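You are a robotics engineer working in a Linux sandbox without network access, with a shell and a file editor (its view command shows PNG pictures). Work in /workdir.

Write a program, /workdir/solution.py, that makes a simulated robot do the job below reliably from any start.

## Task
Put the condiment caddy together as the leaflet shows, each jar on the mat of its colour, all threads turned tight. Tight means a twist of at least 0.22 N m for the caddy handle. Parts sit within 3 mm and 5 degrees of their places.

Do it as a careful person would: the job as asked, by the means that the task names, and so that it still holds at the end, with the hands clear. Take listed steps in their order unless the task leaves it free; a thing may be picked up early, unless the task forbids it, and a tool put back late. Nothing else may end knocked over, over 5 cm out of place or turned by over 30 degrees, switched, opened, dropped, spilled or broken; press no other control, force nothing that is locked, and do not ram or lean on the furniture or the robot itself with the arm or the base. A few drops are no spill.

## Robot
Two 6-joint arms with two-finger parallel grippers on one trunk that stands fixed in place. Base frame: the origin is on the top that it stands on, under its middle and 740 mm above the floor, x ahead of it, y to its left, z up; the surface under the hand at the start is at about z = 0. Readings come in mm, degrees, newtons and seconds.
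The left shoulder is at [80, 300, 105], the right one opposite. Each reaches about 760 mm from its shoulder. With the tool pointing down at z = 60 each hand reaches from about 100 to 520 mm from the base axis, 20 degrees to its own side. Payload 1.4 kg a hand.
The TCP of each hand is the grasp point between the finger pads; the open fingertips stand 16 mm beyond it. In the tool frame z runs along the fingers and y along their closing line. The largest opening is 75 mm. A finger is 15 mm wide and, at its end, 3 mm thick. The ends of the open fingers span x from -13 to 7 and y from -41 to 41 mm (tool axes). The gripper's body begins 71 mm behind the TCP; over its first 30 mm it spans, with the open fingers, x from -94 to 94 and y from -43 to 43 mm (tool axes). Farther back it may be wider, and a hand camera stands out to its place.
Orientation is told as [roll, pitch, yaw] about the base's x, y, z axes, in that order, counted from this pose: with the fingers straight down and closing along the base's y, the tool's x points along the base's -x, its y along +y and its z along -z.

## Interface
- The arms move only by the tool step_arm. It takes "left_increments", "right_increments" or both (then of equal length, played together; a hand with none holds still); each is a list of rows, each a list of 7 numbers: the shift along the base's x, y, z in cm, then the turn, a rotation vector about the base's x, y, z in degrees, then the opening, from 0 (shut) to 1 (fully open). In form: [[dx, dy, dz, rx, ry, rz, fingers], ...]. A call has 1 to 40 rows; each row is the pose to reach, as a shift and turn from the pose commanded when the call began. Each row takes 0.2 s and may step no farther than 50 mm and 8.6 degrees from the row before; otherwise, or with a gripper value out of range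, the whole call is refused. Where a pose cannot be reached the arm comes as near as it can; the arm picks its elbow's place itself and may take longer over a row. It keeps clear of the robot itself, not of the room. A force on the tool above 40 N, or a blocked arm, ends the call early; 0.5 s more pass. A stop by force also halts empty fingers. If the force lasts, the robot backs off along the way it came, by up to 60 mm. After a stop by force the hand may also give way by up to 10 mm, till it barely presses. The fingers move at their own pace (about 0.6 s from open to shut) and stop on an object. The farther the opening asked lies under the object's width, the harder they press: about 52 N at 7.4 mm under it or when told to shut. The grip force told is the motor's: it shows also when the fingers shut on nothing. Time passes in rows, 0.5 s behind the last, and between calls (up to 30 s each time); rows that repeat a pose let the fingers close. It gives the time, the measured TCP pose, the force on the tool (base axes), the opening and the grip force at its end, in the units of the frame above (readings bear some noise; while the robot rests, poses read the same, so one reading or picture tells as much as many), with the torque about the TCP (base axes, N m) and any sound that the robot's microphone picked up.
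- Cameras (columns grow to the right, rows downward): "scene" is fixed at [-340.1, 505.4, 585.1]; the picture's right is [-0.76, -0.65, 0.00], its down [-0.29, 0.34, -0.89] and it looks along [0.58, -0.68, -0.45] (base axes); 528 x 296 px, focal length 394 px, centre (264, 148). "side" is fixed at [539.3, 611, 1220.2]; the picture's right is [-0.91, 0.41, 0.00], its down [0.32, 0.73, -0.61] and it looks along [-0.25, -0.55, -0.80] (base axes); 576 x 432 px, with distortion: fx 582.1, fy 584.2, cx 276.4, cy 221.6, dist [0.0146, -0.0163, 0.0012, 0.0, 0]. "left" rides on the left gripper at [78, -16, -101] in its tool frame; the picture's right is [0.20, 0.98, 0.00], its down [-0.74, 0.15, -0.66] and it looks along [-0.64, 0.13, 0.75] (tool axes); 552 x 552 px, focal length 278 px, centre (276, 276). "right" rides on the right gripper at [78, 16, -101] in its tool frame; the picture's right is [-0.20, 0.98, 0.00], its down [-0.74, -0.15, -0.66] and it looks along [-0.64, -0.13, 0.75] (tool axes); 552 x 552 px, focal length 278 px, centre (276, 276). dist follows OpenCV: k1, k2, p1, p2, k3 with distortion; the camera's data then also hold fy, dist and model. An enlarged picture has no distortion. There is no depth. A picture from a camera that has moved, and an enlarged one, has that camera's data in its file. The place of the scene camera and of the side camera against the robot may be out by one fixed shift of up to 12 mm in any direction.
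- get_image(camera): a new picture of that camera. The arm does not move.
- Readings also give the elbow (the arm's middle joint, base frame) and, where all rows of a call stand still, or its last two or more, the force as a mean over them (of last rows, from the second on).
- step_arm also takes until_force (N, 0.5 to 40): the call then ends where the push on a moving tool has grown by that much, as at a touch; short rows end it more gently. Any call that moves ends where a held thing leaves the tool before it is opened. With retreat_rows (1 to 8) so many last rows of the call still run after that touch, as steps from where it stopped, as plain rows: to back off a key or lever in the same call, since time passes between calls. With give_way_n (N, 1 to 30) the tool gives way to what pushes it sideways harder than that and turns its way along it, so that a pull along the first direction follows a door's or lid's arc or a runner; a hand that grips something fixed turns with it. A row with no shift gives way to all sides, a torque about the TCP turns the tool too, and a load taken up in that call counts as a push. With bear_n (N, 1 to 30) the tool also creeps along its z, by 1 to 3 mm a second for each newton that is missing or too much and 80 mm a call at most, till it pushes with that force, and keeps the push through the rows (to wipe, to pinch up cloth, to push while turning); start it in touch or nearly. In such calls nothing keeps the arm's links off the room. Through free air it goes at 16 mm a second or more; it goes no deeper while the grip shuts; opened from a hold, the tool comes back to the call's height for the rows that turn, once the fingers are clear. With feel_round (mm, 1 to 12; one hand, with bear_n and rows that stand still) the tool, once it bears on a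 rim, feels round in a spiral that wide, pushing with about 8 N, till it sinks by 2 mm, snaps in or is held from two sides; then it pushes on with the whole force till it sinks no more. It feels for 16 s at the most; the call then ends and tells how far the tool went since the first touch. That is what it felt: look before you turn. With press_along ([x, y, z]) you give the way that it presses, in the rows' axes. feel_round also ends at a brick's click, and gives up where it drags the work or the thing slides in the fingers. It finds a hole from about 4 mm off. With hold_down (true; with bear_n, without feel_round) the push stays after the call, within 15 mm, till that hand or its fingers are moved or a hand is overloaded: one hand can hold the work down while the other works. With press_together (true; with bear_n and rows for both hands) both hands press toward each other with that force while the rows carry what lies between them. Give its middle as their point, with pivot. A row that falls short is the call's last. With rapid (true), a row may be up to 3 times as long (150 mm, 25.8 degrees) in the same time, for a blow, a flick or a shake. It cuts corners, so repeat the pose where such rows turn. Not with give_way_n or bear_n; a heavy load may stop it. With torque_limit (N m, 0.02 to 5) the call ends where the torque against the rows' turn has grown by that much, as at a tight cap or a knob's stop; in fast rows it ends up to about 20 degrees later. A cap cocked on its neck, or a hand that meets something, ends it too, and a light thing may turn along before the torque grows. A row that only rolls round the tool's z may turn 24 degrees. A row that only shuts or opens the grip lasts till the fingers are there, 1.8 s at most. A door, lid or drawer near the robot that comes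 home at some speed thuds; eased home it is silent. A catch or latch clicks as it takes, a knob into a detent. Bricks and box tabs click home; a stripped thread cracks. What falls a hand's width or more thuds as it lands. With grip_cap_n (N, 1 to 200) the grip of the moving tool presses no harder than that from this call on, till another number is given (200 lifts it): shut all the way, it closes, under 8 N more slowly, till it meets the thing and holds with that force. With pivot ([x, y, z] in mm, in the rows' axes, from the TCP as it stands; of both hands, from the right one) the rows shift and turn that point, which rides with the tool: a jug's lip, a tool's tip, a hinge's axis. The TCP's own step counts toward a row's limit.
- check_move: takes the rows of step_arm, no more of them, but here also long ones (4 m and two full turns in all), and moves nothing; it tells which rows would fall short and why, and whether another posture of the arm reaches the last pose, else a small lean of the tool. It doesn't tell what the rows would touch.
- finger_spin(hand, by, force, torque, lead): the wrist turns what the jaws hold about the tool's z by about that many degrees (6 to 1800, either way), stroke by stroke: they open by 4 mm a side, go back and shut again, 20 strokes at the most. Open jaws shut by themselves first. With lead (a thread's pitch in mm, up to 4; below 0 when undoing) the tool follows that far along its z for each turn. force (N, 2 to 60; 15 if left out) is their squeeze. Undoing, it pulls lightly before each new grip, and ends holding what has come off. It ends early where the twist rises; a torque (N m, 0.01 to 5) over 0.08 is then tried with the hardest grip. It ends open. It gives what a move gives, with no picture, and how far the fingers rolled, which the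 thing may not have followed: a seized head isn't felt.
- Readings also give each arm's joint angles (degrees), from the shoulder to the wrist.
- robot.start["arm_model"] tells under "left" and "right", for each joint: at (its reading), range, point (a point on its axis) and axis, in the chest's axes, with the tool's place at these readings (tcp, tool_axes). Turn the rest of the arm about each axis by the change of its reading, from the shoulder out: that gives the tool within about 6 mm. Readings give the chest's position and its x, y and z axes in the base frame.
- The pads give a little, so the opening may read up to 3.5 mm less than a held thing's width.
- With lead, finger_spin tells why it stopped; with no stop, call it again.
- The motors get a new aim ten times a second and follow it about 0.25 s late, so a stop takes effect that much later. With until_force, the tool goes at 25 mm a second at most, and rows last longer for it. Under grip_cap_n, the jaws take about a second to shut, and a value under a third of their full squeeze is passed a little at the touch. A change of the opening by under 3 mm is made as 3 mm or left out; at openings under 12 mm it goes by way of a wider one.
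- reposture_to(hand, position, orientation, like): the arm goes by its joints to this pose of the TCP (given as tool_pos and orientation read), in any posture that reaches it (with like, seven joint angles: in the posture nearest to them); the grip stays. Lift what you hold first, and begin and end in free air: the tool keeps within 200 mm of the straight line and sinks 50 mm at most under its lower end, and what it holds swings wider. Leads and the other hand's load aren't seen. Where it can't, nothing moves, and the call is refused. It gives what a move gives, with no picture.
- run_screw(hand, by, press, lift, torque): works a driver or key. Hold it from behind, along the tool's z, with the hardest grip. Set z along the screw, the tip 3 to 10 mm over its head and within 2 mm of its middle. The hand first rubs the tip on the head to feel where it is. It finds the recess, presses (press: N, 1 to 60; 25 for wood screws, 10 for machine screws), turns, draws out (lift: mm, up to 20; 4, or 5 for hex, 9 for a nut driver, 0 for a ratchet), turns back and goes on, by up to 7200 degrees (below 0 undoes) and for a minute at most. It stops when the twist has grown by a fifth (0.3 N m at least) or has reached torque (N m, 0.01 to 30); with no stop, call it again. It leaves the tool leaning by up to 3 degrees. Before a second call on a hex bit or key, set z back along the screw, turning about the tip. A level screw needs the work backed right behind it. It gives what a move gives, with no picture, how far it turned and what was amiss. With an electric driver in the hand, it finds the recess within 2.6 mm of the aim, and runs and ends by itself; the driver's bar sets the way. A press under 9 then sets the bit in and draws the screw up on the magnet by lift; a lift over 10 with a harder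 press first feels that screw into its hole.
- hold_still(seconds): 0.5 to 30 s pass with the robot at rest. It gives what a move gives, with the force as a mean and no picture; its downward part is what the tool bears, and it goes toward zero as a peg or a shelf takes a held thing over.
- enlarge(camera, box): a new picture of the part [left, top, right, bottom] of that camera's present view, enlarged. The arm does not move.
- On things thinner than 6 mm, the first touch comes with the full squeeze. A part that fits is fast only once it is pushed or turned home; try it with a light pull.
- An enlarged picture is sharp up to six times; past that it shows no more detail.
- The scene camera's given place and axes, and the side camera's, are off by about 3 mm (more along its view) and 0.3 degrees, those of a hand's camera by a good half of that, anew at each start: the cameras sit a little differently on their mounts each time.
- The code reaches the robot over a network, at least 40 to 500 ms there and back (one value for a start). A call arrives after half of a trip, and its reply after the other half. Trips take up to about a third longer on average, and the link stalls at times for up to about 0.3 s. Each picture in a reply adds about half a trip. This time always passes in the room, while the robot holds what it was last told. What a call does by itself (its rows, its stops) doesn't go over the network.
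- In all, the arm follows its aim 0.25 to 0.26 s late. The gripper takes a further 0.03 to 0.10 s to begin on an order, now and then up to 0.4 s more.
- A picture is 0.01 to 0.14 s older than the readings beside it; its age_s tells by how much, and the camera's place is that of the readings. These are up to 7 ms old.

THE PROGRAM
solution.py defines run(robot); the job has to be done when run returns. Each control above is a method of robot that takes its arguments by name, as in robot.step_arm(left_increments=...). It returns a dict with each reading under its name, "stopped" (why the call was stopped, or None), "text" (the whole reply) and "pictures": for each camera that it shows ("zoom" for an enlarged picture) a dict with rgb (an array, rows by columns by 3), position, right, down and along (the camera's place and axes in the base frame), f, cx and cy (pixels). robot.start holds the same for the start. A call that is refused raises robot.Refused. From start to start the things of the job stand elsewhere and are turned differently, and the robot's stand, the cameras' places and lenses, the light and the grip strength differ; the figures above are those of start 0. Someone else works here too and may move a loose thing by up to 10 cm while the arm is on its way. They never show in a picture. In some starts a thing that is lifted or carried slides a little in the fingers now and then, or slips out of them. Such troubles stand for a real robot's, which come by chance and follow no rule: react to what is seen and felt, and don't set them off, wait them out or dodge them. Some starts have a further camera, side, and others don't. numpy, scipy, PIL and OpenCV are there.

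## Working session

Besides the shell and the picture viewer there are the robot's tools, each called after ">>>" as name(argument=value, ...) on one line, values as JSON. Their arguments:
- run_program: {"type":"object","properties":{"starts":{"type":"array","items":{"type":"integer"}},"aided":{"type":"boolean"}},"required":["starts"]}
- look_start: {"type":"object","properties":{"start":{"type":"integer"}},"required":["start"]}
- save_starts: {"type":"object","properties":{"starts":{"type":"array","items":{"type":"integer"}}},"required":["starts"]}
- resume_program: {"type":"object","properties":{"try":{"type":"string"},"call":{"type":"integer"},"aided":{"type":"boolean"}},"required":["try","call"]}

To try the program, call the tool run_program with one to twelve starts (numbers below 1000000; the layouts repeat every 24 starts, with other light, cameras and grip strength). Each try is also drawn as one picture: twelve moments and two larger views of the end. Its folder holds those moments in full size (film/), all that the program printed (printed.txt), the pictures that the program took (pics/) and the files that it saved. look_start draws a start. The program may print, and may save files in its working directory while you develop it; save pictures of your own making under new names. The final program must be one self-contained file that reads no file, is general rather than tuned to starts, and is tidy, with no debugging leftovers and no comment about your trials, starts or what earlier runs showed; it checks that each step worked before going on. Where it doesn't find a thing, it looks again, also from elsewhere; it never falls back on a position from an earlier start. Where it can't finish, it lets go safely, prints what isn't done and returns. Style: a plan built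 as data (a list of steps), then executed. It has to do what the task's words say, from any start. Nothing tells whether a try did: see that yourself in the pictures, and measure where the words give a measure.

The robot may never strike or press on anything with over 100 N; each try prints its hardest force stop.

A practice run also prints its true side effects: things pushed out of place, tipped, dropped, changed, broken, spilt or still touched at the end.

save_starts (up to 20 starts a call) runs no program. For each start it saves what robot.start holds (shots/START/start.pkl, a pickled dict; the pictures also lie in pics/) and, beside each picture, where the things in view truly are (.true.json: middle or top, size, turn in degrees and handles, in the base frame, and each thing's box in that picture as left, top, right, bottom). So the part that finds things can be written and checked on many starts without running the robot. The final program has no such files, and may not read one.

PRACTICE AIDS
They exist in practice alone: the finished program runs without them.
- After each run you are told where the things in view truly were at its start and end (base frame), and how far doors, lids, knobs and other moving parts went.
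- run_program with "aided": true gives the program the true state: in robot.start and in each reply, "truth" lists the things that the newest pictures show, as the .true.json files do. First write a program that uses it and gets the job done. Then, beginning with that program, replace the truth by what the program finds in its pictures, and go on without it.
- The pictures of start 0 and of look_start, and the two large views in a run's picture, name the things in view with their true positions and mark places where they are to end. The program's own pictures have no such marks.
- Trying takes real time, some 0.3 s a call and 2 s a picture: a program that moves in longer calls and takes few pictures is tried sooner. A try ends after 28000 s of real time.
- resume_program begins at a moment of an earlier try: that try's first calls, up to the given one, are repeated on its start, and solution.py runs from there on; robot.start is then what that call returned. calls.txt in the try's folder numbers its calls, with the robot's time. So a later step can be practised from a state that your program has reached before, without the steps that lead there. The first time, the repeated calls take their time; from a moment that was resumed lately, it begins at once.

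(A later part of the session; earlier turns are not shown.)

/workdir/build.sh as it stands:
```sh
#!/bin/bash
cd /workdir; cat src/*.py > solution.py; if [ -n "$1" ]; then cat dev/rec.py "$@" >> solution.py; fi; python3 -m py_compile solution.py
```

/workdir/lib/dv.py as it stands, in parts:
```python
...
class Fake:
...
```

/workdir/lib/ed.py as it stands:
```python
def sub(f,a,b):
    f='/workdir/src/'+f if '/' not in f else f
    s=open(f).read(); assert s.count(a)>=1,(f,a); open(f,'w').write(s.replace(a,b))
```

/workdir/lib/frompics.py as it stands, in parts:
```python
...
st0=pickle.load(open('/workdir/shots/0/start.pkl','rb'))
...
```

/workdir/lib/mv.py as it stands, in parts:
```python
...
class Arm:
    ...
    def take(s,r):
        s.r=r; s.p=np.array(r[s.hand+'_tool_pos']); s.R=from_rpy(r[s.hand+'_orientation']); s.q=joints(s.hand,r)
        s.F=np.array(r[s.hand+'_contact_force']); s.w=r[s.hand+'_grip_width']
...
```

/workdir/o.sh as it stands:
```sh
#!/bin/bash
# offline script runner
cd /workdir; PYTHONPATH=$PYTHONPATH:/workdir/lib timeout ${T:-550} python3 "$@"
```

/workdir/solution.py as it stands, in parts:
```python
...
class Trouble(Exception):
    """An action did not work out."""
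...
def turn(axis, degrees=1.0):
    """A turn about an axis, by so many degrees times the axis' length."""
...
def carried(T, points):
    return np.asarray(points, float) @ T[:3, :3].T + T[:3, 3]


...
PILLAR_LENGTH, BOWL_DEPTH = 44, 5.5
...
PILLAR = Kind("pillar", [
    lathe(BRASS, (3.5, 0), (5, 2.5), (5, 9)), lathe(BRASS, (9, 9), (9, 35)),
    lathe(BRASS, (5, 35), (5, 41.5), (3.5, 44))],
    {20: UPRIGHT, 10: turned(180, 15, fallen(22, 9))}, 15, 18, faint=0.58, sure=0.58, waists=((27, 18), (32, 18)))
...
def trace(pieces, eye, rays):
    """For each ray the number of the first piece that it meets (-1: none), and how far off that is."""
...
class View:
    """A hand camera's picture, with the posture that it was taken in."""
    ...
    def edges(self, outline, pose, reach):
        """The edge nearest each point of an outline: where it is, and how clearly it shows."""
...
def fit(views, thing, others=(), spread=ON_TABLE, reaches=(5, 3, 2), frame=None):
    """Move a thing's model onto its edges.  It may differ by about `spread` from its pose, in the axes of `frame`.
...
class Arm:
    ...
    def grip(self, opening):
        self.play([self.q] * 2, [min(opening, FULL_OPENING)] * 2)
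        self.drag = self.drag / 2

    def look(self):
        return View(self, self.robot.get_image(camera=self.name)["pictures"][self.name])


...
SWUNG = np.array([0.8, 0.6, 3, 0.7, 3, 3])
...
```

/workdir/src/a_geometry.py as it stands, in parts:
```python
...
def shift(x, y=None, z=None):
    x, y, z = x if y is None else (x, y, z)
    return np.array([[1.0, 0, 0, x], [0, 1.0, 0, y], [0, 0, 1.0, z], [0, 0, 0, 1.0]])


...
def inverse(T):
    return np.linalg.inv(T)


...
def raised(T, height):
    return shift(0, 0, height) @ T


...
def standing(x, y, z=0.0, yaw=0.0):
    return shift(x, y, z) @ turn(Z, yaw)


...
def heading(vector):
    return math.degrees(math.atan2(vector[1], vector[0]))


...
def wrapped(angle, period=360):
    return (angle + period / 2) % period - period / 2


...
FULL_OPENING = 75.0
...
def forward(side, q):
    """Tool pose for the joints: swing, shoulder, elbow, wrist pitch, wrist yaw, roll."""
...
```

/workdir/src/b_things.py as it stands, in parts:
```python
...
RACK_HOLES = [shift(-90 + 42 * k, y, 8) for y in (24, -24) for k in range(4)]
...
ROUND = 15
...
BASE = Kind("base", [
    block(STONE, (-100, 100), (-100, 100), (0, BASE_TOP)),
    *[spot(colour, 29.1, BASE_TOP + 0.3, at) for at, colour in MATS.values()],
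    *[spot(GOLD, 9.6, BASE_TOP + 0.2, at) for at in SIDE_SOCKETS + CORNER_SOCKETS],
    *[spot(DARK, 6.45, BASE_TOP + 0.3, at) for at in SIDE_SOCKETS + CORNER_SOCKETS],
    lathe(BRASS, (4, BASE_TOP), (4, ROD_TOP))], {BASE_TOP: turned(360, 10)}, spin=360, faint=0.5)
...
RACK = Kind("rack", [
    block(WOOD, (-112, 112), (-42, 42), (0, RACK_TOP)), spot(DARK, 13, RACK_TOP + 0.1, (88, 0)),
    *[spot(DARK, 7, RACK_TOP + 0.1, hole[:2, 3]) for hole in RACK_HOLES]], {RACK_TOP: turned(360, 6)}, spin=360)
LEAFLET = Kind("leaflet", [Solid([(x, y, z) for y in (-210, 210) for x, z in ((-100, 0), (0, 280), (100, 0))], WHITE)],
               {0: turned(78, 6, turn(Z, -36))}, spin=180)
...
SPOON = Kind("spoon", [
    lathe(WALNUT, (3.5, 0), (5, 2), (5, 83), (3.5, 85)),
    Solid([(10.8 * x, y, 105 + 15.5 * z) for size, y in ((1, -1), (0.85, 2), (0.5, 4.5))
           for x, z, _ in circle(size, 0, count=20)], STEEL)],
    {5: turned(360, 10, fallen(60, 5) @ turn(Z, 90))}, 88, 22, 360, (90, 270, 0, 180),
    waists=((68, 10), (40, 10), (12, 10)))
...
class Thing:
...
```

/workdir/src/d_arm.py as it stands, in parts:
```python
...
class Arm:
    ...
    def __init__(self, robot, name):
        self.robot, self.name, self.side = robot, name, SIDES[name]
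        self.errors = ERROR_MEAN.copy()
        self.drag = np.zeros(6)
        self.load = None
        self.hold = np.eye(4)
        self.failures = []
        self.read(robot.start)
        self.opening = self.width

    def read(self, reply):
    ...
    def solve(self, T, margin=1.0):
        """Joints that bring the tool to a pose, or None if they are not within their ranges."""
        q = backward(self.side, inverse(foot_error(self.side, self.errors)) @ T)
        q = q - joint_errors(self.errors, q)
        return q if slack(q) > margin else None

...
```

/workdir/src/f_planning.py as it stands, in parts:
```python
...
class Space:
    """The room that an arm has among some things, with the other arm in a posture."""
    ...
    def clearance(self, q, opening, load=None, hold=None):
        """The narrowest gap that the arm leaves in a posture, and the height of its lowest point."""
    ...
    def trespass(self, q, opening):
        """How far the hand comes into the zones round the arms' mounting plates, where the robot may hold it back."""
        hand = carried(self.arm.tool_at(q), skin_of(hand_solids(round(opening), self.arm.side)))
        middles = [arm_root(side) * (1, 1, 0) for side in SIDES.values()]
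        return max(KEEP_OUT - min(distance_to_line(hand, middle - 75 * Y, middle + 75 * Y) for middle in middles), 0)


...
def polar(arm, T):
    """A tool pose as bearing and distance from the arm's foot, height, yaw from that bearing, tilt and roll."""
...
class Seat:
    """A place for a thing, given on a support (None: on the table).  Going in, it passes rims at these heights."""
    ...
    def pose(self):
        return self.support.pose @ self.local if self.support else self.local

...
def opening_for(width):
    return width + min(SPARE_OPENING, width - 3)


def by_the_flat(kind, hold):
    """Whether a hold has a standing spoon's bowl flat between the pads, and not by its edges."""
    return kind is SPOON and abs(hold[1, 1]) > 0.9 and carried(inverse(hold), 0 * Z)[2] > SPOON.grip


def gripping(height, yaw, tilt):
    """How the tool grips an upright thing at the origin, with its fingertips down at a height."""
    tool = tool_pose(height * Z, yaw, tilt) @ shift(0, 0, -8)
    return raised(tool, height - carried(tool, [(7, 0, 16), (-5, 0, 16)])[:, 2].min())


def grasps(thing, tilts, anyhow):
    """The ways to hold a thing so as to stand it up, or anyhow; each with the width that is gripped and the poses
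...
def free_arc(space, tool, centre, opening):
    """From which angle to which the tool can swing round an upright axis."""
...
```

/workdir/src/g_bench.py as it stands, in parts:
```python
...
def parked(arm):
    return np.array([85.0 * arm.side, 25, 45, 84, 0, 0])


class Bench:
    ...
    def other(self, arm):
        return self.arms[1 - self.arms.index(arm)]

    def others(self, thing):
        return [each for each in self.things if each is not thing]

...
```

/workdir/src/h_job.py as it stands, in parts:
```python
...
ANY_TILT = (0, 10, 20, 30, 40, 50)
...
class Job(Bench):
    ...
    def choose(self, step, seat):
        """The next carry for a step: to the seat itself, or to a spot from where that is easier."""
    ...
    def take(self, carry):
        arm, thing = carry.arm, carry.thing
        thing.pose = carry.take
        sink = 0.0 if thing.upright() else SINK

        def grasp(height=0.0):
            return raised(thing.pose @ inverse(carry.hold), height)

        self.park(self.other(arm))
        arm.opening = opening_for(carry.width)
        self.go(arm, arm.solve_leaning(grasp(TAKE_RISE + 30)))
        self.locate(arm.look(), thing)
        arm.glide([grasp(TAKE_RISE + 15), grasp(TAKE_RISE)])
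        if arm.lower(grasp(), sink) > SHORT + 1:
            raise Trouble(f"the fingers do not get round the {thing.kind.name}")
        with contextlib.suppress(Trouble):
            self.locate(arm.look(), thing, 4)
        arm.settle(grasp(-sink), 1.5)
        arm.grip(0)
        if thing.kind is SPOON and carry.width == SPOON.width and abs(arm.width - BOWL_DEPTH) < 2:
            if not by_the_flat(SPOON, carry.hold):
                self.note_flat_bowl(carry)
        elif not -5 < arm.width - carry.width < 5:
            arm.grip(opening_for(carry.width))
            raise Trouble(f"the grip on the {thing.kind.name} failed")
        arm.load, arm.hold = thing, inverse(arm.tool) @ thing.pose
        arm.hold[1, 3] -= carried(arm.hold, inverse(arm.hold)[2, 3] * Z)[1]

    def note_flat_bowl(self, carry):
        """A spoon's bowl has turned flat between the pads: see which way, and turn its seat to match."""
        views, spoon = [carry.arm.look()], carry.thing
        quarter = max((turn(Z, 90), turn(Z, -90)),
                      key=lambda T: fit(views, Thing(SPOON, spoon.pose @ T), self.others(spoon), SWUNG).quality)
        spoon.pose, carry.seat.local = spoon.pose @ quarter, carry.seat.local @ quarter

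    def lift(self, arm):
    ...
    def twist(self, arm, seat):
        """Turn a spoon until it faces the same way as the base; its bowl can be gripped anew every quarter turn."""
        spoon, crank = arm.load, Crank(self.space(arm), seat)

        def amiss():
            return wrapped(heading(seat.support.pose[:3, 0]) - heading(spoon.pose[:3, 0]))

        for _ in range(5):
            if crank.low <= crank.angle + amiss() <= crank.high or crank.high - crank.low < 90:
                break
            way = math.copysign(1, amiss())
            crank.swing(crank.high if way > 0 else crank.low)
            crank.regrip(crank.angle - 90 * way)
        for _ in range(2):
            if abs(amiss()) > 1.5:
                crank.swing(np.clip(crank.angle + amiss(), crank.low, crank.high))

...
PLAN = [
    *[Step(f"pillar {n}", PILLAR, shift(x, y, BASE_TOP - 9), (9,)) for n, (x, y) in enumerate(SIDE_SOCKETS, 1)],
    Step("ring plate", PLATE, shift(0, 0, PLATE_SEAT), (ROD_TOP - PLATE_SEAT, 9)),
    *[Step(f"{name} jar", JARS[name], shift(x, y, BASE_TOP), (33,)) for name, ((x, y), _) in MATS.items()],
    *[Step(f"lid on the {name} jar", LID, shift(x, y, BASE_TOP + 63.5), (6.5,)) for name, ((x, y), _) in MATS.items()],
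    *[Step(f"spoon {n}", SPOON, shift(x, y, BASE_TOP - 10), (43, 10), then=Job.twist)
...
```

```bash
cd /workdir && python3 - <<'E'
import sys; sys.path.insert(0,'lib')
from ed import sub
sub('src/d_arm.py','''        self.opening = self.width
''','''        self.opening = min(self.width, FULL_OPENING)
''')
E
./build.sh; grep -n "^SPOON = " -A8 src/b_things.py; grep -n "class Kind" -A22 src/b_things.py; cat lib/offplan.py; ls cases | head -40
cat > lib/tsp.py <<'E'
from frompics import *
cases={'417':((295,208),-12,(380,-83),-90),'411':((221,4),79,(380,-283),-90)}
for name in ['417']:
    (bx,by),yaw,(rx,ry),ryaw=cases[name]
    j=Job(Fake(st0)); base=Thing(BASE,standing(bx,by,0,yaw)); rack=Thing(RACK,standing(rx,ry,0,ryaw))
    for a in j.arms: a.q=parked(a); a.reading=forward(a.side,a.q)
    parts=[Thing(s.kind,base.pose@s.seat) for s in PLAN[:15]]
    sp=[Thing(SPOON,rack.pose@h) for h in RACK_HOLES[2:4]]
    j.things=[base,rack,Thing(LEAFLET,standing(614,150,0,0))]+parts+sp; j.caddy=[base]+parts
    step=PLAN[15]; seat=Seat(base,step.seat,step.rims,ROUND,True); print(seat.pose[:3,3],[s.pose[:3,3] for s in sp])
    for arm in j.arms:
        space=Space(arm,j.others(sp[0]),j.other(arm),parked(j.other(arm)))
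        for tilt in (-30,-20,-10,0,10,20,30,40,50,60):
            row=''
            for a in range(-180,180,5):
                tool=shift(seat.pose[:3,3])@gripping(SPOON.grip,yaw+a,tilt)
                q=arm.solve(tool,3); q2=arm.solve(raised(tool,51))
                row+=('.' if q is None else 'x' if space.clearance(q,39)[0]<=3 else 'T' if space.trespass(q,39)>0 else 'O' if q2 is not None else 'o')+('|' if (a+5)%90==0 else '')
            print(arm.name[0],'%3d'%tilt,row)
    t=time.time(); c=j.choose(step,seat); print(c.cost,c.arm.name,polar(c.arm,c.seat.pose@inverse(c.hold)),heading(c.seat.pose[:3,0])-yaw,c.seat.support.kind.name,time.time()-t)
E
time ./o.sh lib/tsp.py
```

```text
140:SPOON = Kind("spoon", [
141-    lathe(WALNUT, (3.5, 0), (5, 2), (5, 83), (3.5, 85)),
142-    Solid([(10.8 * x, y, 105 + 15.5 * z) for size, y in ((1, -1), (0.85, 2), (0.5, 4.5))
143-           for x, z, _ in circle(size, 0, count=20)], STEEL)],
144-    {5: turned(360, 10, fallen(60, 5) @ turn(Z, 90))}, 88, 22, 360, (90, 270, 0, 180),
145-    waists=((68, 10), (40, 10), (12, 10)))
146-TRUNK = Kind("trunk", [lathe(None, (52, 0), (50, 110)), capsule((0, 0, 100), (-100, 0, 700), 30),
147-                       *[block(None, (24, 100), (y - 102, y + 102), (0, 12)) for y in (-300, 300)]], {})
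148-FOOT = Kind("arm's foot", [lathe(None, (48, -105), (48, 35))], {})
91:class Kind:
92-    """A sort of thing."""
93-    name: str
94-    solids: list
95-    rests: dict         # the poses in which it can rest on the table, by the height at which they show best
96-    grip: float = 0.0   # how far down on it the fingertips reach
97-    width: float = 0.0  # how wide it is there
98-    spin: int = ROUND   # a turn by this angle about its axis changes nothing
99-    faces: tuple = (0,)  # the yaws from which it sits well in the fingers
100-    faint: float = 0.3  # a close picture that fits no better than this does not show it
101-    sure: float = 0.4   # with more evidence than this it is certainly there
102-    waists: tuple = ()  # where along its axis it can be gripped when it lies, and its width there; the best first
103-    on_side: list = None  # its pieces when it lies, if it looks different then
104-
105-
106-UPRIGHT = [np.eye(4)]
107-BASE = Kind("base", [
108-    block(STONE, (-100, 100), (-100, 100), (0, BASE_TOP)),
109-    *[spot(colour, 29.1, BASE_TOP + 0.3, at) for at, colour in MATS.values()],
110-    *[spot(GOLD, 9.6, BASE_TOP + 0.2, at) for at in SIDE_SOCKETS + CORNER_SOCKETS],
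111-    *[spot(DARK, 6.45, BASE_TOP + 0.3, at) for at in SIDE_SOCKETS + CORNER_SOCKETS],
112-    lathe(BRASS, (4, BASE_TOP), (4, ROD_TOP))], {BASE_TOP: turned(360, 10)}, spin=360, faint=0.5)
113-PLATE = Kind("ring plate", [
import sys; sys.path.insert(0,'/workdir/lib')
from dv import *
def job_from(start,things):
    j=Job(Fake(start)); j.things=[Thing(KINDS[k],p) for k,p in things]; j.caddy=[j.things[0]]
    for a in j.arms: a.q=parked(a)
    return j
def dry(j,steps=None,routes=True):
    tot=time.time()
    for step in steps or PLAN:
        for n in range(4):
            seat=Seat(j.caddy[0],step.seat,step.rims,ROUND if step.then else step.kind.spin,bool(step.then)); t=time.time()
            try: c=j.choose(step,seat)
            except Trouble as e: print('  !!',step.text,e); break
            if not c.arm: print("  !! no hand",step.text); break
            a=c.arm; tk=c.take@inverse(c.hold); pt=c.seat.pose@inverse(c.hold); t1=time.time()-t; t=time.time(); note=''
            if routes:
                try:
                    j.other(a).q=parked(j.other(a)); a.opening=a.width=c.width+13
                    q=a.solve_leaning(raised(tk,58)); route(j.space(a),q); a.q=a.solve(raised(tk,28)); a.load=c.thing; a.hold=c.hold; a.opening=a.width=c.width
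                    q=a.solve_leaning(raised(pt,c.seat.rims[0]+24)); route(j.space(a),q)
                except Trouble as e: note='!! '+str(e)
                a.load=None; q=a.solve_leaning(raised(pt,60)); a.q=q if q is not None else a.solve_leaning(raised(pt,38))
            home=c.seat.support is j.caddy[0]
            print('  ',step.text[:16].ljust(16),a.name[0],'%.1f'%c.cost,polar(a,tk)[[1,3,4]].round(),polar(a,pt)[[1,3,4]].round(),'' if home else f'spot {c.seat.pose[:2,3].round()}','%.1fs %.1fs'%(t1,time.time()-t),note,flush=True)
            c.thing.pose=c.seat.pose
            if home: j.caddy.append(c.thing); break
    print('  total %.0fs'%(time.time()-tot))
026_start24_185.pkl
026_start24_220.pkl
026_start24_251.pkl
026_start24_366.pkl
026_start24_540.pkl
026_start25_96.pkl
026_start26_235.pkl
026_start27_101.pkl
026_start27_142.pkl
026_start28_192.pkl
026_start28_248.pkl
026_start28_280.pkl
026_start28_352.pkl
026_start28_403.pkl
026_start28_452.pkl
026_start28_500.pkl
026_start28_651.pkl
026_start30_240.pkl
026_start30_97.pkl
026_start33_180.pkl
026_start33_224.pkl
026_start33_258.pkl
026_start33_293.pkl
026_start33_324.pkl
026_start33_463.pkl
026_start33_518.pkl
026_start34_128.pkl
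026_start34_231.pkl
026_start34_336.pkl
026_start34_371.pkl
026_start34_403.pkl
026_start34_443.pkl
026_start34_537.pkl
026_start34_582.pkl
030_start72_1010.pkl
030_start72_164.pkl
030_start72_251.pkl
030_start72_304.pkl
030_start72_605.pkl
030_start72_82.pkl
[231.8 305.3  12. ] [array([404., -77.,   8.]), array([ 404., -119.,    8.])]
l -30 ........xxOOOooooo|xxxxxo............|..................|.oooooooooooOOOx..|
l -20 ..........OOOooooo|ooooooooooo.......|.............ooooo|ooooooooooooOO....|
l -10 ............oooooo|oooooooooooooooooo|oooooooooooooooooo|ooooooooooooo.....|
l   0 ..............oooo|oooooooooooooooooo|oooooooooooooooooo|ooooooooooo.......|
l  10 ................oo|oooooooOOOOOOOOOOO|OOOOOOOOOOOOOOOOOo|ooooooooo.........|
l  20 ..................|.ooooooOOOOOOOOOOO|OOOOOOOOOOOOOOOOOo|ooooo.............|
l  30 ..................|....ooooOOOOOOOOOx|xxxxOOOOOOOOOOOOoo|ooo...............|
l  40 ..................|......oooOOOOOOxxx|xxxxxxxOOOOOOOOooo|..................|
l  50 ..................|........oooOOOOxxx|xxxxxxxOOOOOOOoo..|..................|
l  60 ..................|...........ooOOxxx|.......OOOOOoo....|..................|
r -30 ..................|..................|..................|..................|
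r -20 ..................|..................|..................|..................|
r -10 ..................|..................|..................|..................|
r   0 ..................|..................|..................|..................|
r  10 ..................|..................|..................|..................|
r  20 ..................|..................|..................|..................|
r  30 ..................|..................|..................|..................|
r  40 ..................|..................|..................|..................|
r  50 ..................|..................|............oooooo|oooxxx............|
r  60 ..................|..................|........xoOOOOOOOO|xxxxxxxxx.........|
6.803772613382744 right [ 46.1 423.7 113.4  -1.1  20.    0. ] -33.00000000000001 rack 1.9692788124084473
real	0m3.120s
user	0m3.055s
sys	0m0.137s
```

```bash
cd /workdir && cat > lib/tsp.py <<'E'
from frompics import *
(bx,by),yaw,(rx,ry),ryaw=(295,208),-12,(380,-83),-90
j=Job(Fake(st0)); base=Thing(BASE,standing(bx,by,0,yaw)); rack=Thing(RACK,standing(rx,ry,0,ryaw))
for a in j.arms: a.q=parked(a); a.reading=forward(a.side,a.q)
parts=[Thing(s.kind,base.pose@s.seat) for s in PLAN[:13]]
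sp=[Thing(SPOON,rack.pose@h) for h in RACK_HOLES[:4]]
j.things=[base,rack,Thing(LEAFLET,standing(614,150,0,0))]+parts+sp; j.caddy=[base]+parts
for step in PLAN[13:17]:
    for n in range(3):
        seat=Seat(base,step.seat,step.rims,ROUND,True); c=j.choose(step,seat); a=c.arm
        tool=c.seat.pose@inverse(c.hold); space=Space(a,j.others(c.thing),j.other(a),parked(j.other(a)))
        print(step.text,a.name,round(c.cost,1),'take',polar(a,c.take@inverse(c.hold)),'put',polar(a,tool),'flat',by_the_flat(SPOON,c.hold),'yaw',round(wrapped(heading(c.seat.pose[:3,0])-yaw)),c.seat.support.kind.name,'arc',free_arc(space,tool,c.seat.pose[:3,3],40),flush=True)
        c.thing.pose=c.seat.pose
        if c.seat.support is base: j.caddy.append(c.thing); break
E
time ./o.sh lib/tsp.py; python3 - <<'E'
L=[l.split() for l in open('/workdir/runs/040_start417/calls.txt')]
t0=0;s=''
for l in L[330:520]:
    t=float(l[1]); s+=(f'\n[{l[0]}] ' if l[3].startswith('get') else f'{t-t0:.1f} '); t0=t
print(s)
E
ls runs/037_start20 runs/037_start203
```

```text
spoon 1 left 8.4 take [-40.6 449.8 113.4  40.6  20.    0. ] put [ -5.  330.8 117.4   8.   20.    0. ] flat False yaw -75 base arc [-110, 95]
spoon 2 left 9.3 take [-44.6 477.3 113.4  44.6  30.    0. ] put [-32.3 349.2 117.4  -9.7  30.    0. ] flat False yaw -120 base arc [-80, 100]
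spoon 3 right 6.8 take [ 27.9 386.3 113.4 -27.9  20.    0. ] put [ 46.1 423.7 113.4  -1.1  20.    0. ] flat False yaw -33 rack arc [-80, 85]
spoon 3 left 7.8 take [-44.7 415.1 113.   -0.3  10.    0. ] put [  1.9 170.6 117.  -13.9  10.    0. ] flat True yaw 0 base arc [-100, 120]
spoon 4 right 3.1 take [ 33.2 407.7 113.4 -33.2  20.    0. ] put [ 72.9 463.  117.4  -9.9  20.    0. ] flat False yaw -15 base arc [-50, 70]

[331] 2.0 1.8 1.4 2.2 
[336] 7.5 
[338] 1.8 2.6 
[341] 1.4 1.5 2.0 
[345] 5.6 
[347] 2.6 
[349] 2.0 1.8 1.4 2.2 
[354] 6.5 4.2 
[357] 1.8 2.5 
[360] 1.7 2.0 
[363] 6.9 
[365] 2.4 1.3 
[368] 2.1 1.8 1.4 2.2 
[373] 11.8 6.4 
[376] 2.2 2.4 
[379] 1.7 1.3 2.1 
[383] 5.1 
[385] 2.6 
[387] 2.2 1.8 2.8 3.7 1.5 2.3 
[394] 9.8 5.6 
[397] 2.1 2.4 
[400] 1.6 1.4 2.0 
[404] 5.1 
[406] 2.5 
[408] 2.0 1.2 1.8 2.8 2.0 1.3 2.2 
[416] 15.1 
[418] 2.1 2.2 
[421] 1.6 1.4 1.9 
[425] 2.5 
[427] 2.2 
[429] 1.8 1.8 1.8 1.5 2.2 
[435] 6.3 7.0 
[438] 2.2 2.4 
[441] 1.5 1.5 1.9 
[445] 7.0 
[447] 2.5 
[449] 2.1 1.2 1.8 2.7 1.9 1.4 1.4 2.0 
[458] 5.9 5.3 
[461] 2.0 2.4 
[464] 1.8 1.3 2.0 
[468] 5.3 
[470] 2.3 
[472] 2.1 1.2 1.2 1.8 2.6 1.9 1.4 2.2 
[481] 28.3 
[483] 2.0 2.6 
[486] 1.7 2.0 
[489] 9.2 
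[491] 2.2 
[493] 1.6 1.7 1.3 2.2 
[498] 6.3 6.7 
[501] 2.1 2.6 
[504] 1.6 2.0 
[507] 5.4 
[509] 2.5 
[511] 1.9 2.0 1.6 1.2 
[516] 2.1 1.8 1.8 1.2 
runs/037_start20:
calls.txt
film.png
printed.txt
solution.py

runs/037_start203:
calls.txt
film.png
printed.txt
solution.py
real	0m5.081s
user	0m5.219s
sys	0m0.048s
```

```bash
cd /workdir && python3 - <<'E'
import sys; sys.path.insert(0,'lib')
from ed import sub
sub('src/f_planning.py','''def by_the_flat(kind, hold):
    """Whether a hold has a standing spoon's bowl flat between the pads, and not by its edges."""
    return kind is SPOON and abs(hold[1, 1]) > 0.9 and carried(inverse(hold), 0 * Z)[2] > SPOON.grip
''','''def by_the_bowl(kind, hold):
    return kind is SPOON and inverse(hold)[2, 3] > SPOON.grip


def by_the_flat(kind, hold):
    """Whether a hold has a standing spoon's bowl flat between the pads, and not by its edges."""
    return by_the_bowl(kind, hold) and abs(hold[1, 1]) > 0.9
''')
sub('src/h_job.py','''        if thing.kind is SPOON and carry.width == SPOON.width and abs(arm.width - BOWL_DEPTH) < 2:
            if not by_the_flat(SPOON, carry.hold):
                self.note_flat_bowl(carry)
        elif not -5 < arm.width - carry.width < 5:
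            arm.grip(opening_for(carry.width))
            raise Trouble(f"the grip on the {thing.kind.name} failed")
        arm.load, arm.hold = thing, inverse(arm.tool) @ thing.pose
''','''        flat = by_the_bowl(thing.kind, carry.hold) and abs(arm.width - BOWL_DEPTH) < 2
        if not flat and not -5 < arm.width - carry.width < 5:
            arm.grip(opening_for(carry.width))
            raise Trouble(f"the grip on the {thing.kind.name} failed")
        arm.load, arm.hold = thing, inverse(arm.tool) @ thing.pose
        carry.seat.local = carry.seat.local @ self.note_bowl(arm)
''')
sub('src/h_job.py','''    def note_flat_bowl(self, carry):
        """A spoon's bowl has turned flat between the pads: see which way, and turn its seat to match."""
        views, spoon = [carry.arm.look()], carry.thing
        quarter = max((turn(Z, 90), turn(Z, -90)),
                      key=lambda T: fit(views, Thing(SPOON, spoon.pose @ T), self.others(spoon), SWUNG).quality)
        spoon.pose, carry.seat.local = spoon.pose @ quarter, carry.seat.local @ quarter
''','''    def note_bowl(self, arm):
        """Their gap tells if a spoon's bowl has turned between the pads, a picture which way.  Returns that turn."""
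        spoon, flat = arm.load, arm.width < SPOON.width / 2
        if not by_the_bowl(spoon.kind, arm.hold) or flat == by_the_flat(SPOON, arm.hold):
            return np.eye(4)
        views, angle = [arm.look()], heading(arm.tool[:3, 1]) - heading(spoon.pose[:3, int(flat)])
        change = max((turn(Z, angle), turn(Z, angle + 180)),
                     key=lambda T: fit(views, Thing(SPOON, spoon.pose @ T), self.others(spoon), SWUNG).quality)
        spoon.pose, arm.hold = spoon.pose @ change, arm.hold @ change
        return change
''')
sub('src/h_job.py','''        for _ in range(5):
            if crank.low <=''','''        for _ in range(5):
            self.note_bowl(arm)
            if crank.low <=''')
E
./build.sh; awk 'length>120' solution.py | wc -l
cat > lib/tnb.py <<'E'
from frompics import *
j=Job(Fake(st0)); arm=j.arms[0]; sp=Thing(SPOON,standing(300,250,12,20)); j.things=[Thing(BASE,standing(218,168,0,0)),sp]
pic=st0['pictures']['left']; arm.look=lambda: View(arm,pic)
for face in (0,90,180,270):
  for w in (5.5,21):
    sp.pose=standing(300,250,12,20); arm.q=arm.solve(sp.pose@gripping(SPOON.grip,face,20),-999); arm.width=w
    if arm.q is None: continue
    arm.load,arm.hold=sp,inverse(arm.tool)@sp.pose; f=by_the_flat(SPOON,arm.hold)
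    T=j.note_bowl(arm); print(face,w,'was flat',f,'turn',round(heading(T[:3,0])),'now flat',by_the_flat(SPOON,arm.hold),np.abs(arm.tool@arm.hold-sp.pose).max()<1e-6)
arm.load=Thing(PILLAR,sp.pose); print(j.note_bowl(arm).trace())
ly=Thing(SPOON,standing(300,250,0,0)@SPOON.rests[5][0]); print({by_the_bowl(SPOON,h) for h,_,_ in grasps(ly,ANY_TILT,True)},{by_the_bowl(SPOON,h) for h,_,_ in grasps(Thing(SPOON,standing(300,250,12,20)),ANY_TILT,True)})
st=dict(st0); st['left_grip_width']=75.2; print(Job(Fake(st)).arms[0].opening)
E
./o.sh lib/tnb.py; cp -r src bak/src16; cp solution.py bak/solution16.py
```

```text
0
0 5.5 was flat True turn 0 now flat True True
0 21 was flat True turn -90 now flat False True
90 5.5 was flat False turn -90 now flat True True
90 21 was flat False turn 0 now flat False True
180 5.5 was flat True turn 0 now flat True True
180 21 was flat True turn -90 now flat False True
270 5.5 was flat False turn 90 now flat True True
270 21 was flat False turn 0 now flat False True
4.0
{np.False_} {np.True_}
75.0
```

>>> run_program(starts=[506,513,515,518,519,520,523,524])

```text
start 506: the program ran to its end; ended at 959 s after 540 calls; force stops 0; side effects: none; picture: runs/041_start506/film.png
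truly, at the start (base frame, mm): caddy base middle [315.0, 155.0, 42.0], turned -90.0 degrees; ring plate middle [509.0, 486.0, 12.0], turned 37.0 degrees; brass pillar middle [344.0, 289.0, 22.0], turned 118.0 degrees; condiment spoon middle [404.0, -20.0, 69.0], turned -90.0 degrees; chilli flake jar middle [185.0, -89.0, 35.0], turned -80.0 degrees; jar lid middle [347.0, -273.0, 15.0], turned 167.0 degrees; brass pillar middle [453.0, -179.0, 22.0], turned -156.0 degrees; condiment spoon middle [404.0, -62.0, 69.0], turned -90.0 degrees; sugar jar middle [262.0, 3.0, 35.0], turned 174.0 degrees; jar lid middle [305.0, 423.0, 15.0], turned -25.0 degrees; brass pillar middle [451.0, 34.0, 22.0], turned -146.0 degrees; condiment spoon middle [404.0, -104.0, 69.0], turned -90.0 degrees; fish sauce jar middle [210.0, 396.0, 35.0], turned 131.0 degrees; jar lid middle [140.0, 575.0, 15.0], turned -133.0 degrees; brass pillar middle [226.0, -331.0, 22.0], turned -169.0 degrees; condiment spoon middle [404.0, -146.0, 69.0], turned -90.0 degrees
truly, at the end (base frame, mm): caddy base middle [315.0, 155.0, 42.0], turned -90.0 degrees; ring plate middle [315.0, 155.0, 59.0], turned 0.0 degrees; brass pillar middle [397.0, 156.0, 35.0], turned 87.0 degrees; condiment spoon middle [397.0, 72.0, 72.0], turned -91.0 degrees; chilli flake jar middle [270.0, 199.0, 57.0], turned -35.0 degrees; jar lid middle [271.0, 112.0, 100.0], turned -133.0 degrees; brass pillar middle [232.0, 155.0, 35.0], turned -66.0 degrees; condiment spoon middle [398.0, 237.0, 72.0], turned -92.0 degrees; sugar jar middle [270.0, 112.0, 57.0], turned -171.0 degrees; jar lid middle [359.0, 111.0, 100.0], turned -97.0 degrees; brass pillar middle [314.0, 237.0, 35.0], turned -101.0 degrees; condiment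 spoon middle [234.0, 237.0, 72.0], turned -91.0 degrees; fish sauce jar middle [358.0, 111.0, 57.0], turned 41.0 degrees; jar lid middle [358.0, 199.0, 100.0], turned 136.0 degrees; brass pillar middle [315.0, 73.0, 35.0], turned -65.0 degrees; condiment spoon middle [232.0, 73.0, 72.0], turned -90.0 degrees
lid on the brown jar: the grip on the lid failed; looking again
The caddy is put together.

start 513: the program ran to its end; ended at 845 s after 483 calls; force stops 0; side effects: none; picture: runs/041_start513/film.png
truly, at the start (base frame, mm): caddy base middle [234.0, 221.0, 42.0], turned 1.0 degrees; ring plate middle [522.0, 470.0, 12.0], turned 177.0 degrees; brass pillar middle [313.0, -45.0, 22.0], turned -169.0 degrees; condiment spoon middle [404.0, -20.0, 69.0], turned -90.0 degrees; chilli flake jar middle [315.0, 45.0, 35.0], turned 87.0 degrees; jar lid middle [107.0, -163.0, 15.0], turned 177.0 degrees; brass pillar middle [246.0, 62.0, 22.0], turned 166.0 degrees; condiment spoon middle [404.0, -62.0, 69.0], turned -90.0 degrees; sugar jar middle [464.0, 164.0, 35.0], turned 99.0 degrees; jar lid middle [270.0, 531.0, 15.0], turned 176.0 degrees; brass pillar middle [206.0, -201.0, 22.0], turned -23.0 degrees; condiment spoon middle [404.0, -104.0, 69.0], turned -90.0 degrees; fish sauce jar middle [321.0, 419.0, 35.0], turned 70.0 degrees; jar lid middle [84.0, 565.0, 15.0], turned -16.0 degrees; brass pillar middle [467.0, -26.0, 22.0], turned 71.0 degrees; condiment spoon middle [404.0, -146.0, 69.0], turned -90.0 degrees
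truly, at the end (base frame, mm): caddy base middle [234.0, 221.0, 42.0], turned 1.0 degrees; ring plate middle [233.0, 221.0, 59.0], turned 91.0 degrees; condiment spoon middle [314.0, 304.0, 72.0], turned 0.0 degrees; chilli flake jar middle [189.0, 177.0, 57.0], turned 133.0 degrees; jar lid middle [190.0, 177.0, 100.0], turned -106.0 degrees; brass pillar middle [316.0, 223.0, 35.0], turned 167.0 degrees; condiment spoon middle [317.0, 140.0, 72.0], turned 1.0 degrees; sugar jar middle [277.0, 178.0, 57.0], turned 160.0 degrees; jar lid middle [188.0, 265.0, 100.0], turned 116.0 degrees; brass pillar middle [232.0, 302.0, 35.0], turned 83.0 degrees; condiment spoon middle [152.0, 138.0, 72.0], turned 1.0 degrees; fish sauce jar middle [276.0, 266.0, 57.0], turned 26.0 degrees; jar lid middle [277.0, 266.0, 100.0], turned -121.0 degrees; brass pillar middle [234.0, 140.0, 35.0], turned 132.0 degrees; condiment spoon middle [150.0, 303.0, 72.0], turned 2.0 degrees; chilli vinegar jar middle [188.0, 264.0, 57.0], turned -166.0 degrees
The caddy is put together.

start 515: the program ran to its end; ended at 897 s after 518 calls; force stops 0; side effects: none; picture: runs/041_start515/film.png
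truly, at the start (base frame, mm): caddy base middle [249.0, -273.0, 42.0], turned 84.0 degrees; ring plate middle [414.0, 120.0, 12.0], turned -92.0 degrees; brass pillar middle [164.0, -414.0, 22.0], turned 76.0 degrees; condiment spoon middle [379.0, -453.0, 69.0], turned -84.0 degrees; chilli flake jar middle [467.0, -508.0, 35.0], turned -94.0 degrees; jar lid middle [460.0, -414.0, 15.0], turned -90.0 degrees; brass pillar middle [407.0, -353.0, 22.0], turned 134.0 degrees; condiment spoon middle [384.0, -494.0, 69.0], turned -84.0 degrees; sugar jar middle [436.0, -143.0, 35.0], turned -128.0 degrees; jar lid middle [146.0, 84.0, 15.0], turned 47.0 degrees; brass pillar middle [285.0, -644.0, 22.0], turned -159.0 degrees; condiment spoon middle [388.0, -536.0, 69.0], turned -84.0 degrees; fish sauce jar middle [177.0, 194.0, 35.0], turned -12.0 degrees; jar lid middle [236.0, -60.0, 15.0], turned 150.0 degrees; brass pillar middle [449.0, -644.0, 22.0], turned 5.0 degrees; condiment spoon middle [392.0, -578.0, 69.0], turned -84.0 degrees
truly, at the end (base frame, mm): caddy base middle [249.0, -273.0, 42.0], turned 84.0 degrees; ring plate middle [249.0, -273.0, 59.0], turned -96.0 degrees; brass pillar middle [257.0, -190.0, 35.0], turned 175.0 degrees; condiment spoon middle [175.0, -183.0, 72.0], turned 85.0 degrees; chilli flake jar middle [287.0, -321.0, 57.0], turned -39.0 degrees; jar lid middle [297.0, -234.0, 100.0], turned 10.0 degrees; brass pillar middle [167.0, -264.0, 35.0], turned 129.0 degrees; condiment spoon middle [338.0, -199.0, 72.0], turned 84.0 degrees; sugar jar middle [296.0, -234.0, 57.0], turned -134.0 degrees; jar lid middle [201.0, -313.0, 100.0], turned -34.0 degrees; brass pillar middle [331.0, -282.0, 35.0], turned -91.0 degrees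; condiment spoon middle [323.0, -362.0, 72.0], turned 85.0 degrees; fish sauce jar middle [209.0, -224.0, 57.0], turned -92.0 degrees; jar lid middle [209.0, -225.0, 100.0], turned 115.0 degrees; brass pillar middle [240.0, -354.0, 35.0], turned -16.0 degrees; condiment spoon middle [160.0, -347.0, 72.0], turned -172.0 degrees
green jar: the grip on the green jar failed; looking again
The caddy is put together.

start 518: the program ran to its end; ended at 1196 s after 565 calls; force stops 0; side effects: none; picture: runs/041_start518/film.png
truly, at the start (base frame, mm): caddy base middle [270.0, -249.0, 42.0], turned 89.0 degrees; ring plate middle [492.0, 84.0, 12.0], turned 108.0 degrees; brass pillar middle [281.0, -585.0, 22.0], turned 148.0 degrees; condiment spoon middle [389.0, -432.0, 69.0], turned -90.0 degrees; chilli flake jar middle [484.0, -608.0, 35.0], turned 6.0 degrees; jar lid middle [100.0, -561.0, 15.0], turned 93.0 degrees; brass pillar middle [468.0, -376.0, 22.0], turned 94.0 degrees; condiment spoon middle [389.0, -474.0, 69.0], turned -90.0 degrees; sugar jar middle [145.0, -89.0, 35.0], turned -90.0 degrees; jar lid middle [323.0, -32.0, 15.0], turned 160.0 degrees; brass pillar middle [222.0, -653.0, 22.0], turned -58.0 degrees; condiment spoon middle [390.0, -516.0, 69.0], turned -90.0 degrees; fish sauce jar middle [308.0, 81.0, 35.0], turned 91.0 degrees; jar lid middle [314.0, 178.0, 15.0], turned -42.0 degrees; brass pillar middle [309.0, -742.0, 22.0], turned -107.0 degrees; condiment spoon middle [390.0, -558.0, 69.0], turned -90.0 degrees
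truly, at the end (base frame, mm): caddy base middle [270.0, -249.0, 42.0], turned 89.0 degrees; ring plate middle [270.0, -248.0, 59.0], turned 89.0 degrees; brass pillar middle [188.0, -246.0, 35.0], turned -123.0 degrees; condiment spoon middle [185.0, -328.0, 72.0], turned 88.0 degrees; chilli flake jar middle [312.0, -293.0, 57.0], turned 80.0 degrees; jar lid middle [311.0, -293.0, 100.0], turned 167.0 degrees; brass pillar middle [268.0, -331.0, 35.0], turned 138.0 degrees; condiment spoon middle [350.0, -332.0, 72.0], turned 89.0 degrees; sugar jar middle [315.0, -204.0, 57.0], turned -152.0 degrees; jar lid middle [225.0, -291.0, 100.0], turned 113.0 degrees; condiment spoon middle [354.0, -169.0, 72.0], turned 88.0 degrees; fish sauce jar middle [226.0, -203.0, 57.0], turned 59.0 degrees; jar lid middle [315.0, -205.0, 100.0], turned -89.0 degrees; brass pillar middle [351.0, -251.0, 35.0], turned -33.0 degrees; condiment spoon middle [190.0, -164.0, 72.0], turned 88.0 degrees; chilli vinegar jar middle [225.0, -290.0, 57.0], turned -69.0 degrees
pillar 4: the pillar is not where it should be; looking again
The caddy is put together.

start 519: the program ran to its end; ended at 872 s after 508 calls; force stops 0; side effects: none; picture: runs/041_start519/film.png
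truly, at the start (base frame, mm): caddy base middle [340.0, -240.0, 42.0], turned -90.0 degrees; ring plate middle [518.0, 29.0, 12.0], turned -176.0 degrees; brass pillar middle [394.0, -111.0, 22.0], turned 50.0 degrees; condiment spoon middle [404.0, -420.0, 69.0], turned -90.0 degrees; chilli flake jar middle [121.0, -492.0, 35.0], turned -120.0 degrees; jar lid middle [122.0, -627.0, 15.0], turned 164.0 degrees; brass pillar middle [296.0, -511.0, 22.0], turned 156.0 degrees; condiment spoon middle [404.0, -462.0, 69.0], turned -90.0 degrees; sugar jar middle [148.0, -91.0, 35.0], turned -90.0 degrees; jar lid middle [435.0, 208.0, 15.0], turned 173.0 degrees; brass pillar middle [357.0, -371.0, 22.0], turned -70.0 degrees; condiment spoon middle [404.0, -504.0, 69.0], turned -90.0 degrees; fish sauce jar middle [230.0, -66.0, 35.0], turned -134.0 degrees; brass pillar middle [434.0, -481.0, 22.0], turned 120.0 degrees; condiment spoon middle [404.0, -546.0, 69.0], turned -90.0 degrees; chilli vinegar jar middle [207.0, -497.0, 35.0], turned -80.0 degrees
truly, at the end (base frame, mm): caddy base middle [339.0, -240.0, 42.0], turned -90.0 degrees; ring plate middle [339.0, -239.0, 59.0], turned -180.0 degrees; brass pillar middle [421.0, -240.0, 35.0], turned -25.0 degrees; condiment spoon middle [421.0, -321.0, 72.0], turned -89.0 degrees; chilli flake jar middle [294.0, -196.0, 57.0], turned -15.0 degrees; jar lid middle [382.0, -283.0, 100.0], turned -121.0 degrees; brass pillar middle [340.0, -323.0, 35.0], turned -159.0 degrees; condiment spoon middle [422.0, -158.0, 72.0], turned -90.0 degrees; sugar jar middle [294.0, -283.0, 57.0], turned -150.0 degrees; jar lid middle [294.0, -283.0, 100.0], turned 68.0 degrees; brass pillar middle [257.0, -241.0,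 35.0], turned -145.0 degrees; condiment spoon middle [257.0, -322.0, 72.0], turned -90.0 degrees; fish sauce jar middle [382.0, -283.0, 57.0], turned 166.0 degrees; jar lid middle [294.0, -195.0, 100.0], turned 34.0 degrees; brass pillar middle [340.0, -157.0, 35.0], turned 150.0 degrees; condiment spoon middle [258.0, -158.0, 72.0], turned -90.0 degrees
The caddy is put together.

start 520: the program ran to its end; ended at 1408 s after 724 calls; force stops 0; side effects: none; picture: runs/041_start520/film.png
truly, at the start (base frame, mm): caddy base middle [235.0, 96.0, 42.0], turned -110.0 degrees; ring plate middle [345.0, 341.0, 12.0], turned 5.0 degrees; brass pillar middle [263.0, -353.0, 22.0], turned 2.0 degrees; condiment spoon middle [408.0, -119.0, 69.0], turned -90.0 degrees; chilli flake jar middle [392.0, -403.0, 35.0], turned -15.0 degrees; jar lid middle [128.0, -186.0, 15.0], turned 125.0 degrees; brass pillar middle [445.0, 34.0, 22.0], turned -172.0 degrees; condiment spoon middle [408.0, -161.0, 69.0], turned -90.0 degrees; sugar jar middle [448.0, -32.0, 35.0], turned 24.0 degrees; jar lid middle [500.0, 519.0, 15.0], turned 167.0 degrees; brass pillar middle [465.0, -188.0, 22.0], turned -108.0 degrees; condiment spoon middle [408.0, -203.0, 69.0], turned -90.0 degrees; fish sauce jar middle [441.0, 97.0, 35.0], turned 111.0 degrees; jar lid middle [213.0, 572.0, 15.0], turned -8.0 degrees; brass pillar middle [438.0, -249.0, 22.0], turned 66.0 degrees; condiment spoon middle [415.0, -238.0, 68.0], turned -78.0 degrees
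truly, at the end (base frame, mm): caddy base middle [180.0, 114.0, 42.0], turned -110.0 degrees; ring plate middle [180.0, 113.0, 59.0], turned -19.0 degrees; brass pillar middle [153.0, 37.0, 35.0], turned 104.0 degrees; condiment spoon middle [231.0, 10.0, 72.0], turned -109.0 degrees; chilli flake jar middle [152.0, 169.0, 57.0], turned 85.0 degrees; jar lid middle [122.0, 85.0, 100.0], turned -163.0 degrees; brass pillar middle [257.0, 87.0, 35.0], turned -146.0 degrees; condiment spoon middle [75.0, 63.0, 72.0], turned -108.0 degrees; sugar jar middle [123.0, 85.0, 57.0], turned 80.0 degrees; jar lid middle [153.0, 169.0, 100.0], turned 88.0 degrees; brass pillar middle [103.0, 140.0, 35.0], turned 113.0 degrees; condiment spoon middle [285.0, 164.0, 72.0], turned -111.0 degrees; fish sauce jar middle [206.0, 58.0, 57.0], turned 65.0 degrees; jar lid middle [236.0, 141.0, 100.0], turned -117.0 degrees; brass pillar middle [207.0, 190.0, 35.0], turned 106.0 degrees; condiment spoon middle [130.0, 218.0, 72.0], turned -110.0 degrees
pillar 1: the base is not where it should be; looking again
pillar 4: the right arm finds no clear way; looking again
spoon 4: the grip on the spoon failed; looking again
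handle: the right arm was stopped: stopped in row 6 (right hand): the held thing left the tool; the commanded pose is now the measured one; looking again
The caddy is put together.

start 523: the program ran to its end; ended at 1101 s after 527 calls; force stops 0; side effects: none; picture: runs/041_start523/film.png
truly, at the start (base frame, mm): caddy base middle [272.0, 147.0, 42.0], turned -170.0 degrees; ring plate middle [464.0, 440.0, 12.0], turned 174.0 degrees; brass pillar middle [197.0, -132.0, 22.0], turned -142.0 degrees; condiment spoon middle [380.0, -17.0, 69.0], turned -89.0 degrees; chilli flake jar middle [268.0, -180.0, 35.0], turned 102.0 degrees; jar lid middle [323.0, -269.0, 15.0], turned -160.0 degrees; brass pillar middle [479.0, 147.0, 22.0], turned 180.0 degrees; condiment spoon middle [381.0, -59.0, 69.0], turned -89.0 degrees; sugar jar middle [157.0, 570.0, 35.0], turned -44.0 degrees; jar lid middle [181.0, 379.0, 15.0], turned 17.0 degrees; brass pillar middle [484.0, -204.0, 22.0], turned 65.0 degrees; condiment spoon middle [381.0, -101.0, 69.0], turned -89.0 degrees; fish sauce jar middle [475.0, 619.0, 35.0], turned 122.0 degrees; jar lid middle [276.0, 610.0, 15.0], turned -52.0 degrees; brass pillar middle [491.0, -163.0, 22.0], turned -13.0 degrees; condiment spoon middle [382.0, -143.0, 69.0], turned -89.0 degrees
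truly, at the end (base frame, mm): caddy base middle [272.0, 147.0, 42.0], turned -170.0 degrees; ring plate middle [272.0, 148.0, 59.0], turned 99.0 degrees; brass pillar middle [191.0, 134.0, 35.0], turned -117.0 degrees; condiment spoon middle [205.0, 53.0, 72.0], turned -172.0 degrees; chilli flake jar middle [307.0, 199.0, 57.0], turned 141.0 degrees; jar lid middle [221.0, 184.0, 100.0], turned -106.0 degrees; brass pillar middle [286.0, 67.0, 35.0], turned -126.0 degrees; condiment spoon middle [340.0, 242.0, 72.0], turned -170.0 degrees; sugar jar middle [220.0, 184.0, 57.0], turned -155.0 degrees; jar lid middle [307.0, 197.0, 100.0], turned -79.0 degrees; brass pillar middle [259.0, 229.0, 35.0], turned 74.0 degrees; condiment spoon middle [367.0, 81.0, 72.0], turned -172.0 degrees; fish sauce jar middle [235.0, 96.0, 57.0], turned 25.0 degrees; jar lid middle [321.0, 111.0, 100.0], turned -148.0 degrees; brass pillar middle [353.0, 162.0, 35.0], turned 12.0 degrees; condiment spoon middle [177.0, 215.0, 72.0], turned -168.0 degrees
The caddy is put together.

start 524: the program ran to its end; ended at 963 s after 525 calls; force stops 0; side effects: none; picture: runs/041_start524/film.png
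truly, at the start (base frame, mm): caddy base middle [264.0, 61.0, 42.0], turned -179.0 degrees; ring plate middle [493.0, 380.0, 12.0], turned -164.0 degrees; brass pillar middle [186.0, -70.0, 22.0], turned -163.0 degrees; condiment spoon middle [386.0, -148.0, 69.0], turned -85.0 degrees; chilli flake jar middle [361.0, -468.0, 35.0], turned -168.0 degrees; jar lid middle [485.0, -349.0, 15.0], turned -92.0 degrees; brass pillar middle [456.0, -78.0, 22.0], turned 36.0 degrees; condiment spoon middle [390.0, -190.0, 69.0], turned -85.0 degrees; sugar jar middle [232.0, 226.0, 35.0], turned -30.0 degrees; jar lid middle [181.0, 385.0, 15.0], turned 41.0 degrees; brass pillar middle [465.0, -13.0, 22.0], turned -162.0 degrees; condiment spoon middle [394.0, -232.0, 69.0], turned -85.0 degrees; fish sauce jar middle [268.0, 311.0, 35.0], turned -71.0 degrees; jar lid middle [165.0, 496.0, 15.0], turned -173.0 degrees; brass pillar middle [181.0, -256.0, 22.0], turned -59.0 degrees; condiment spoon middle [398.0, -274.0, 69.0], turned -85.0 degrees
truly, at the end (base frame, mm): caddy base middle [264.0, 61.0, 42.0], turned -179.0 degrees; ring plate middle [264.0, 61.0, 59.0], turned -179.0 degrees; brass pillar middle [266.0, -22.0, 35.0], turned -148.0 degrees; condiment spoon middle [183.0, -23.0, 72.0], turned -178.0 degrees; chilli flake jar middle [307.0, 105.0, 57.0], turned -77.0 degrees; jar lid middle [220.0, 105.0, 100.0], turned -31.0 degrees; brass pillar middle [263.0, 143.0, 35.0], turned 81.0 degrees; condiment spoon middle [344.0, 143.0, 72.0], turned -176.0 degrees; sugar jar middle [219.0, 104.0, 57.0], turned -89.0 degrees; jar lid middle [307.0, 104.0, 100.0], turned -78.0 degrees; brass pillar middle [346.0, 63.0, 35.0], turned -132.0 degrees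; condiment spoon middle [348.0, -20.0, 72.0], turned -179.0 degrees; fish sauce jar middle [221.0, 16.0, 57.0], turned -160.0 degrees; jar lid middle [309.0, 16.0, 100.0], turned 82.0 degrees; brass pillar middle [182.0, 60.0, 35.0], turned 46.0 degrees; condiment spoon middle [181.0, 141.0, 72.0], turned -179.0 degrees
The caddy is put together.
```

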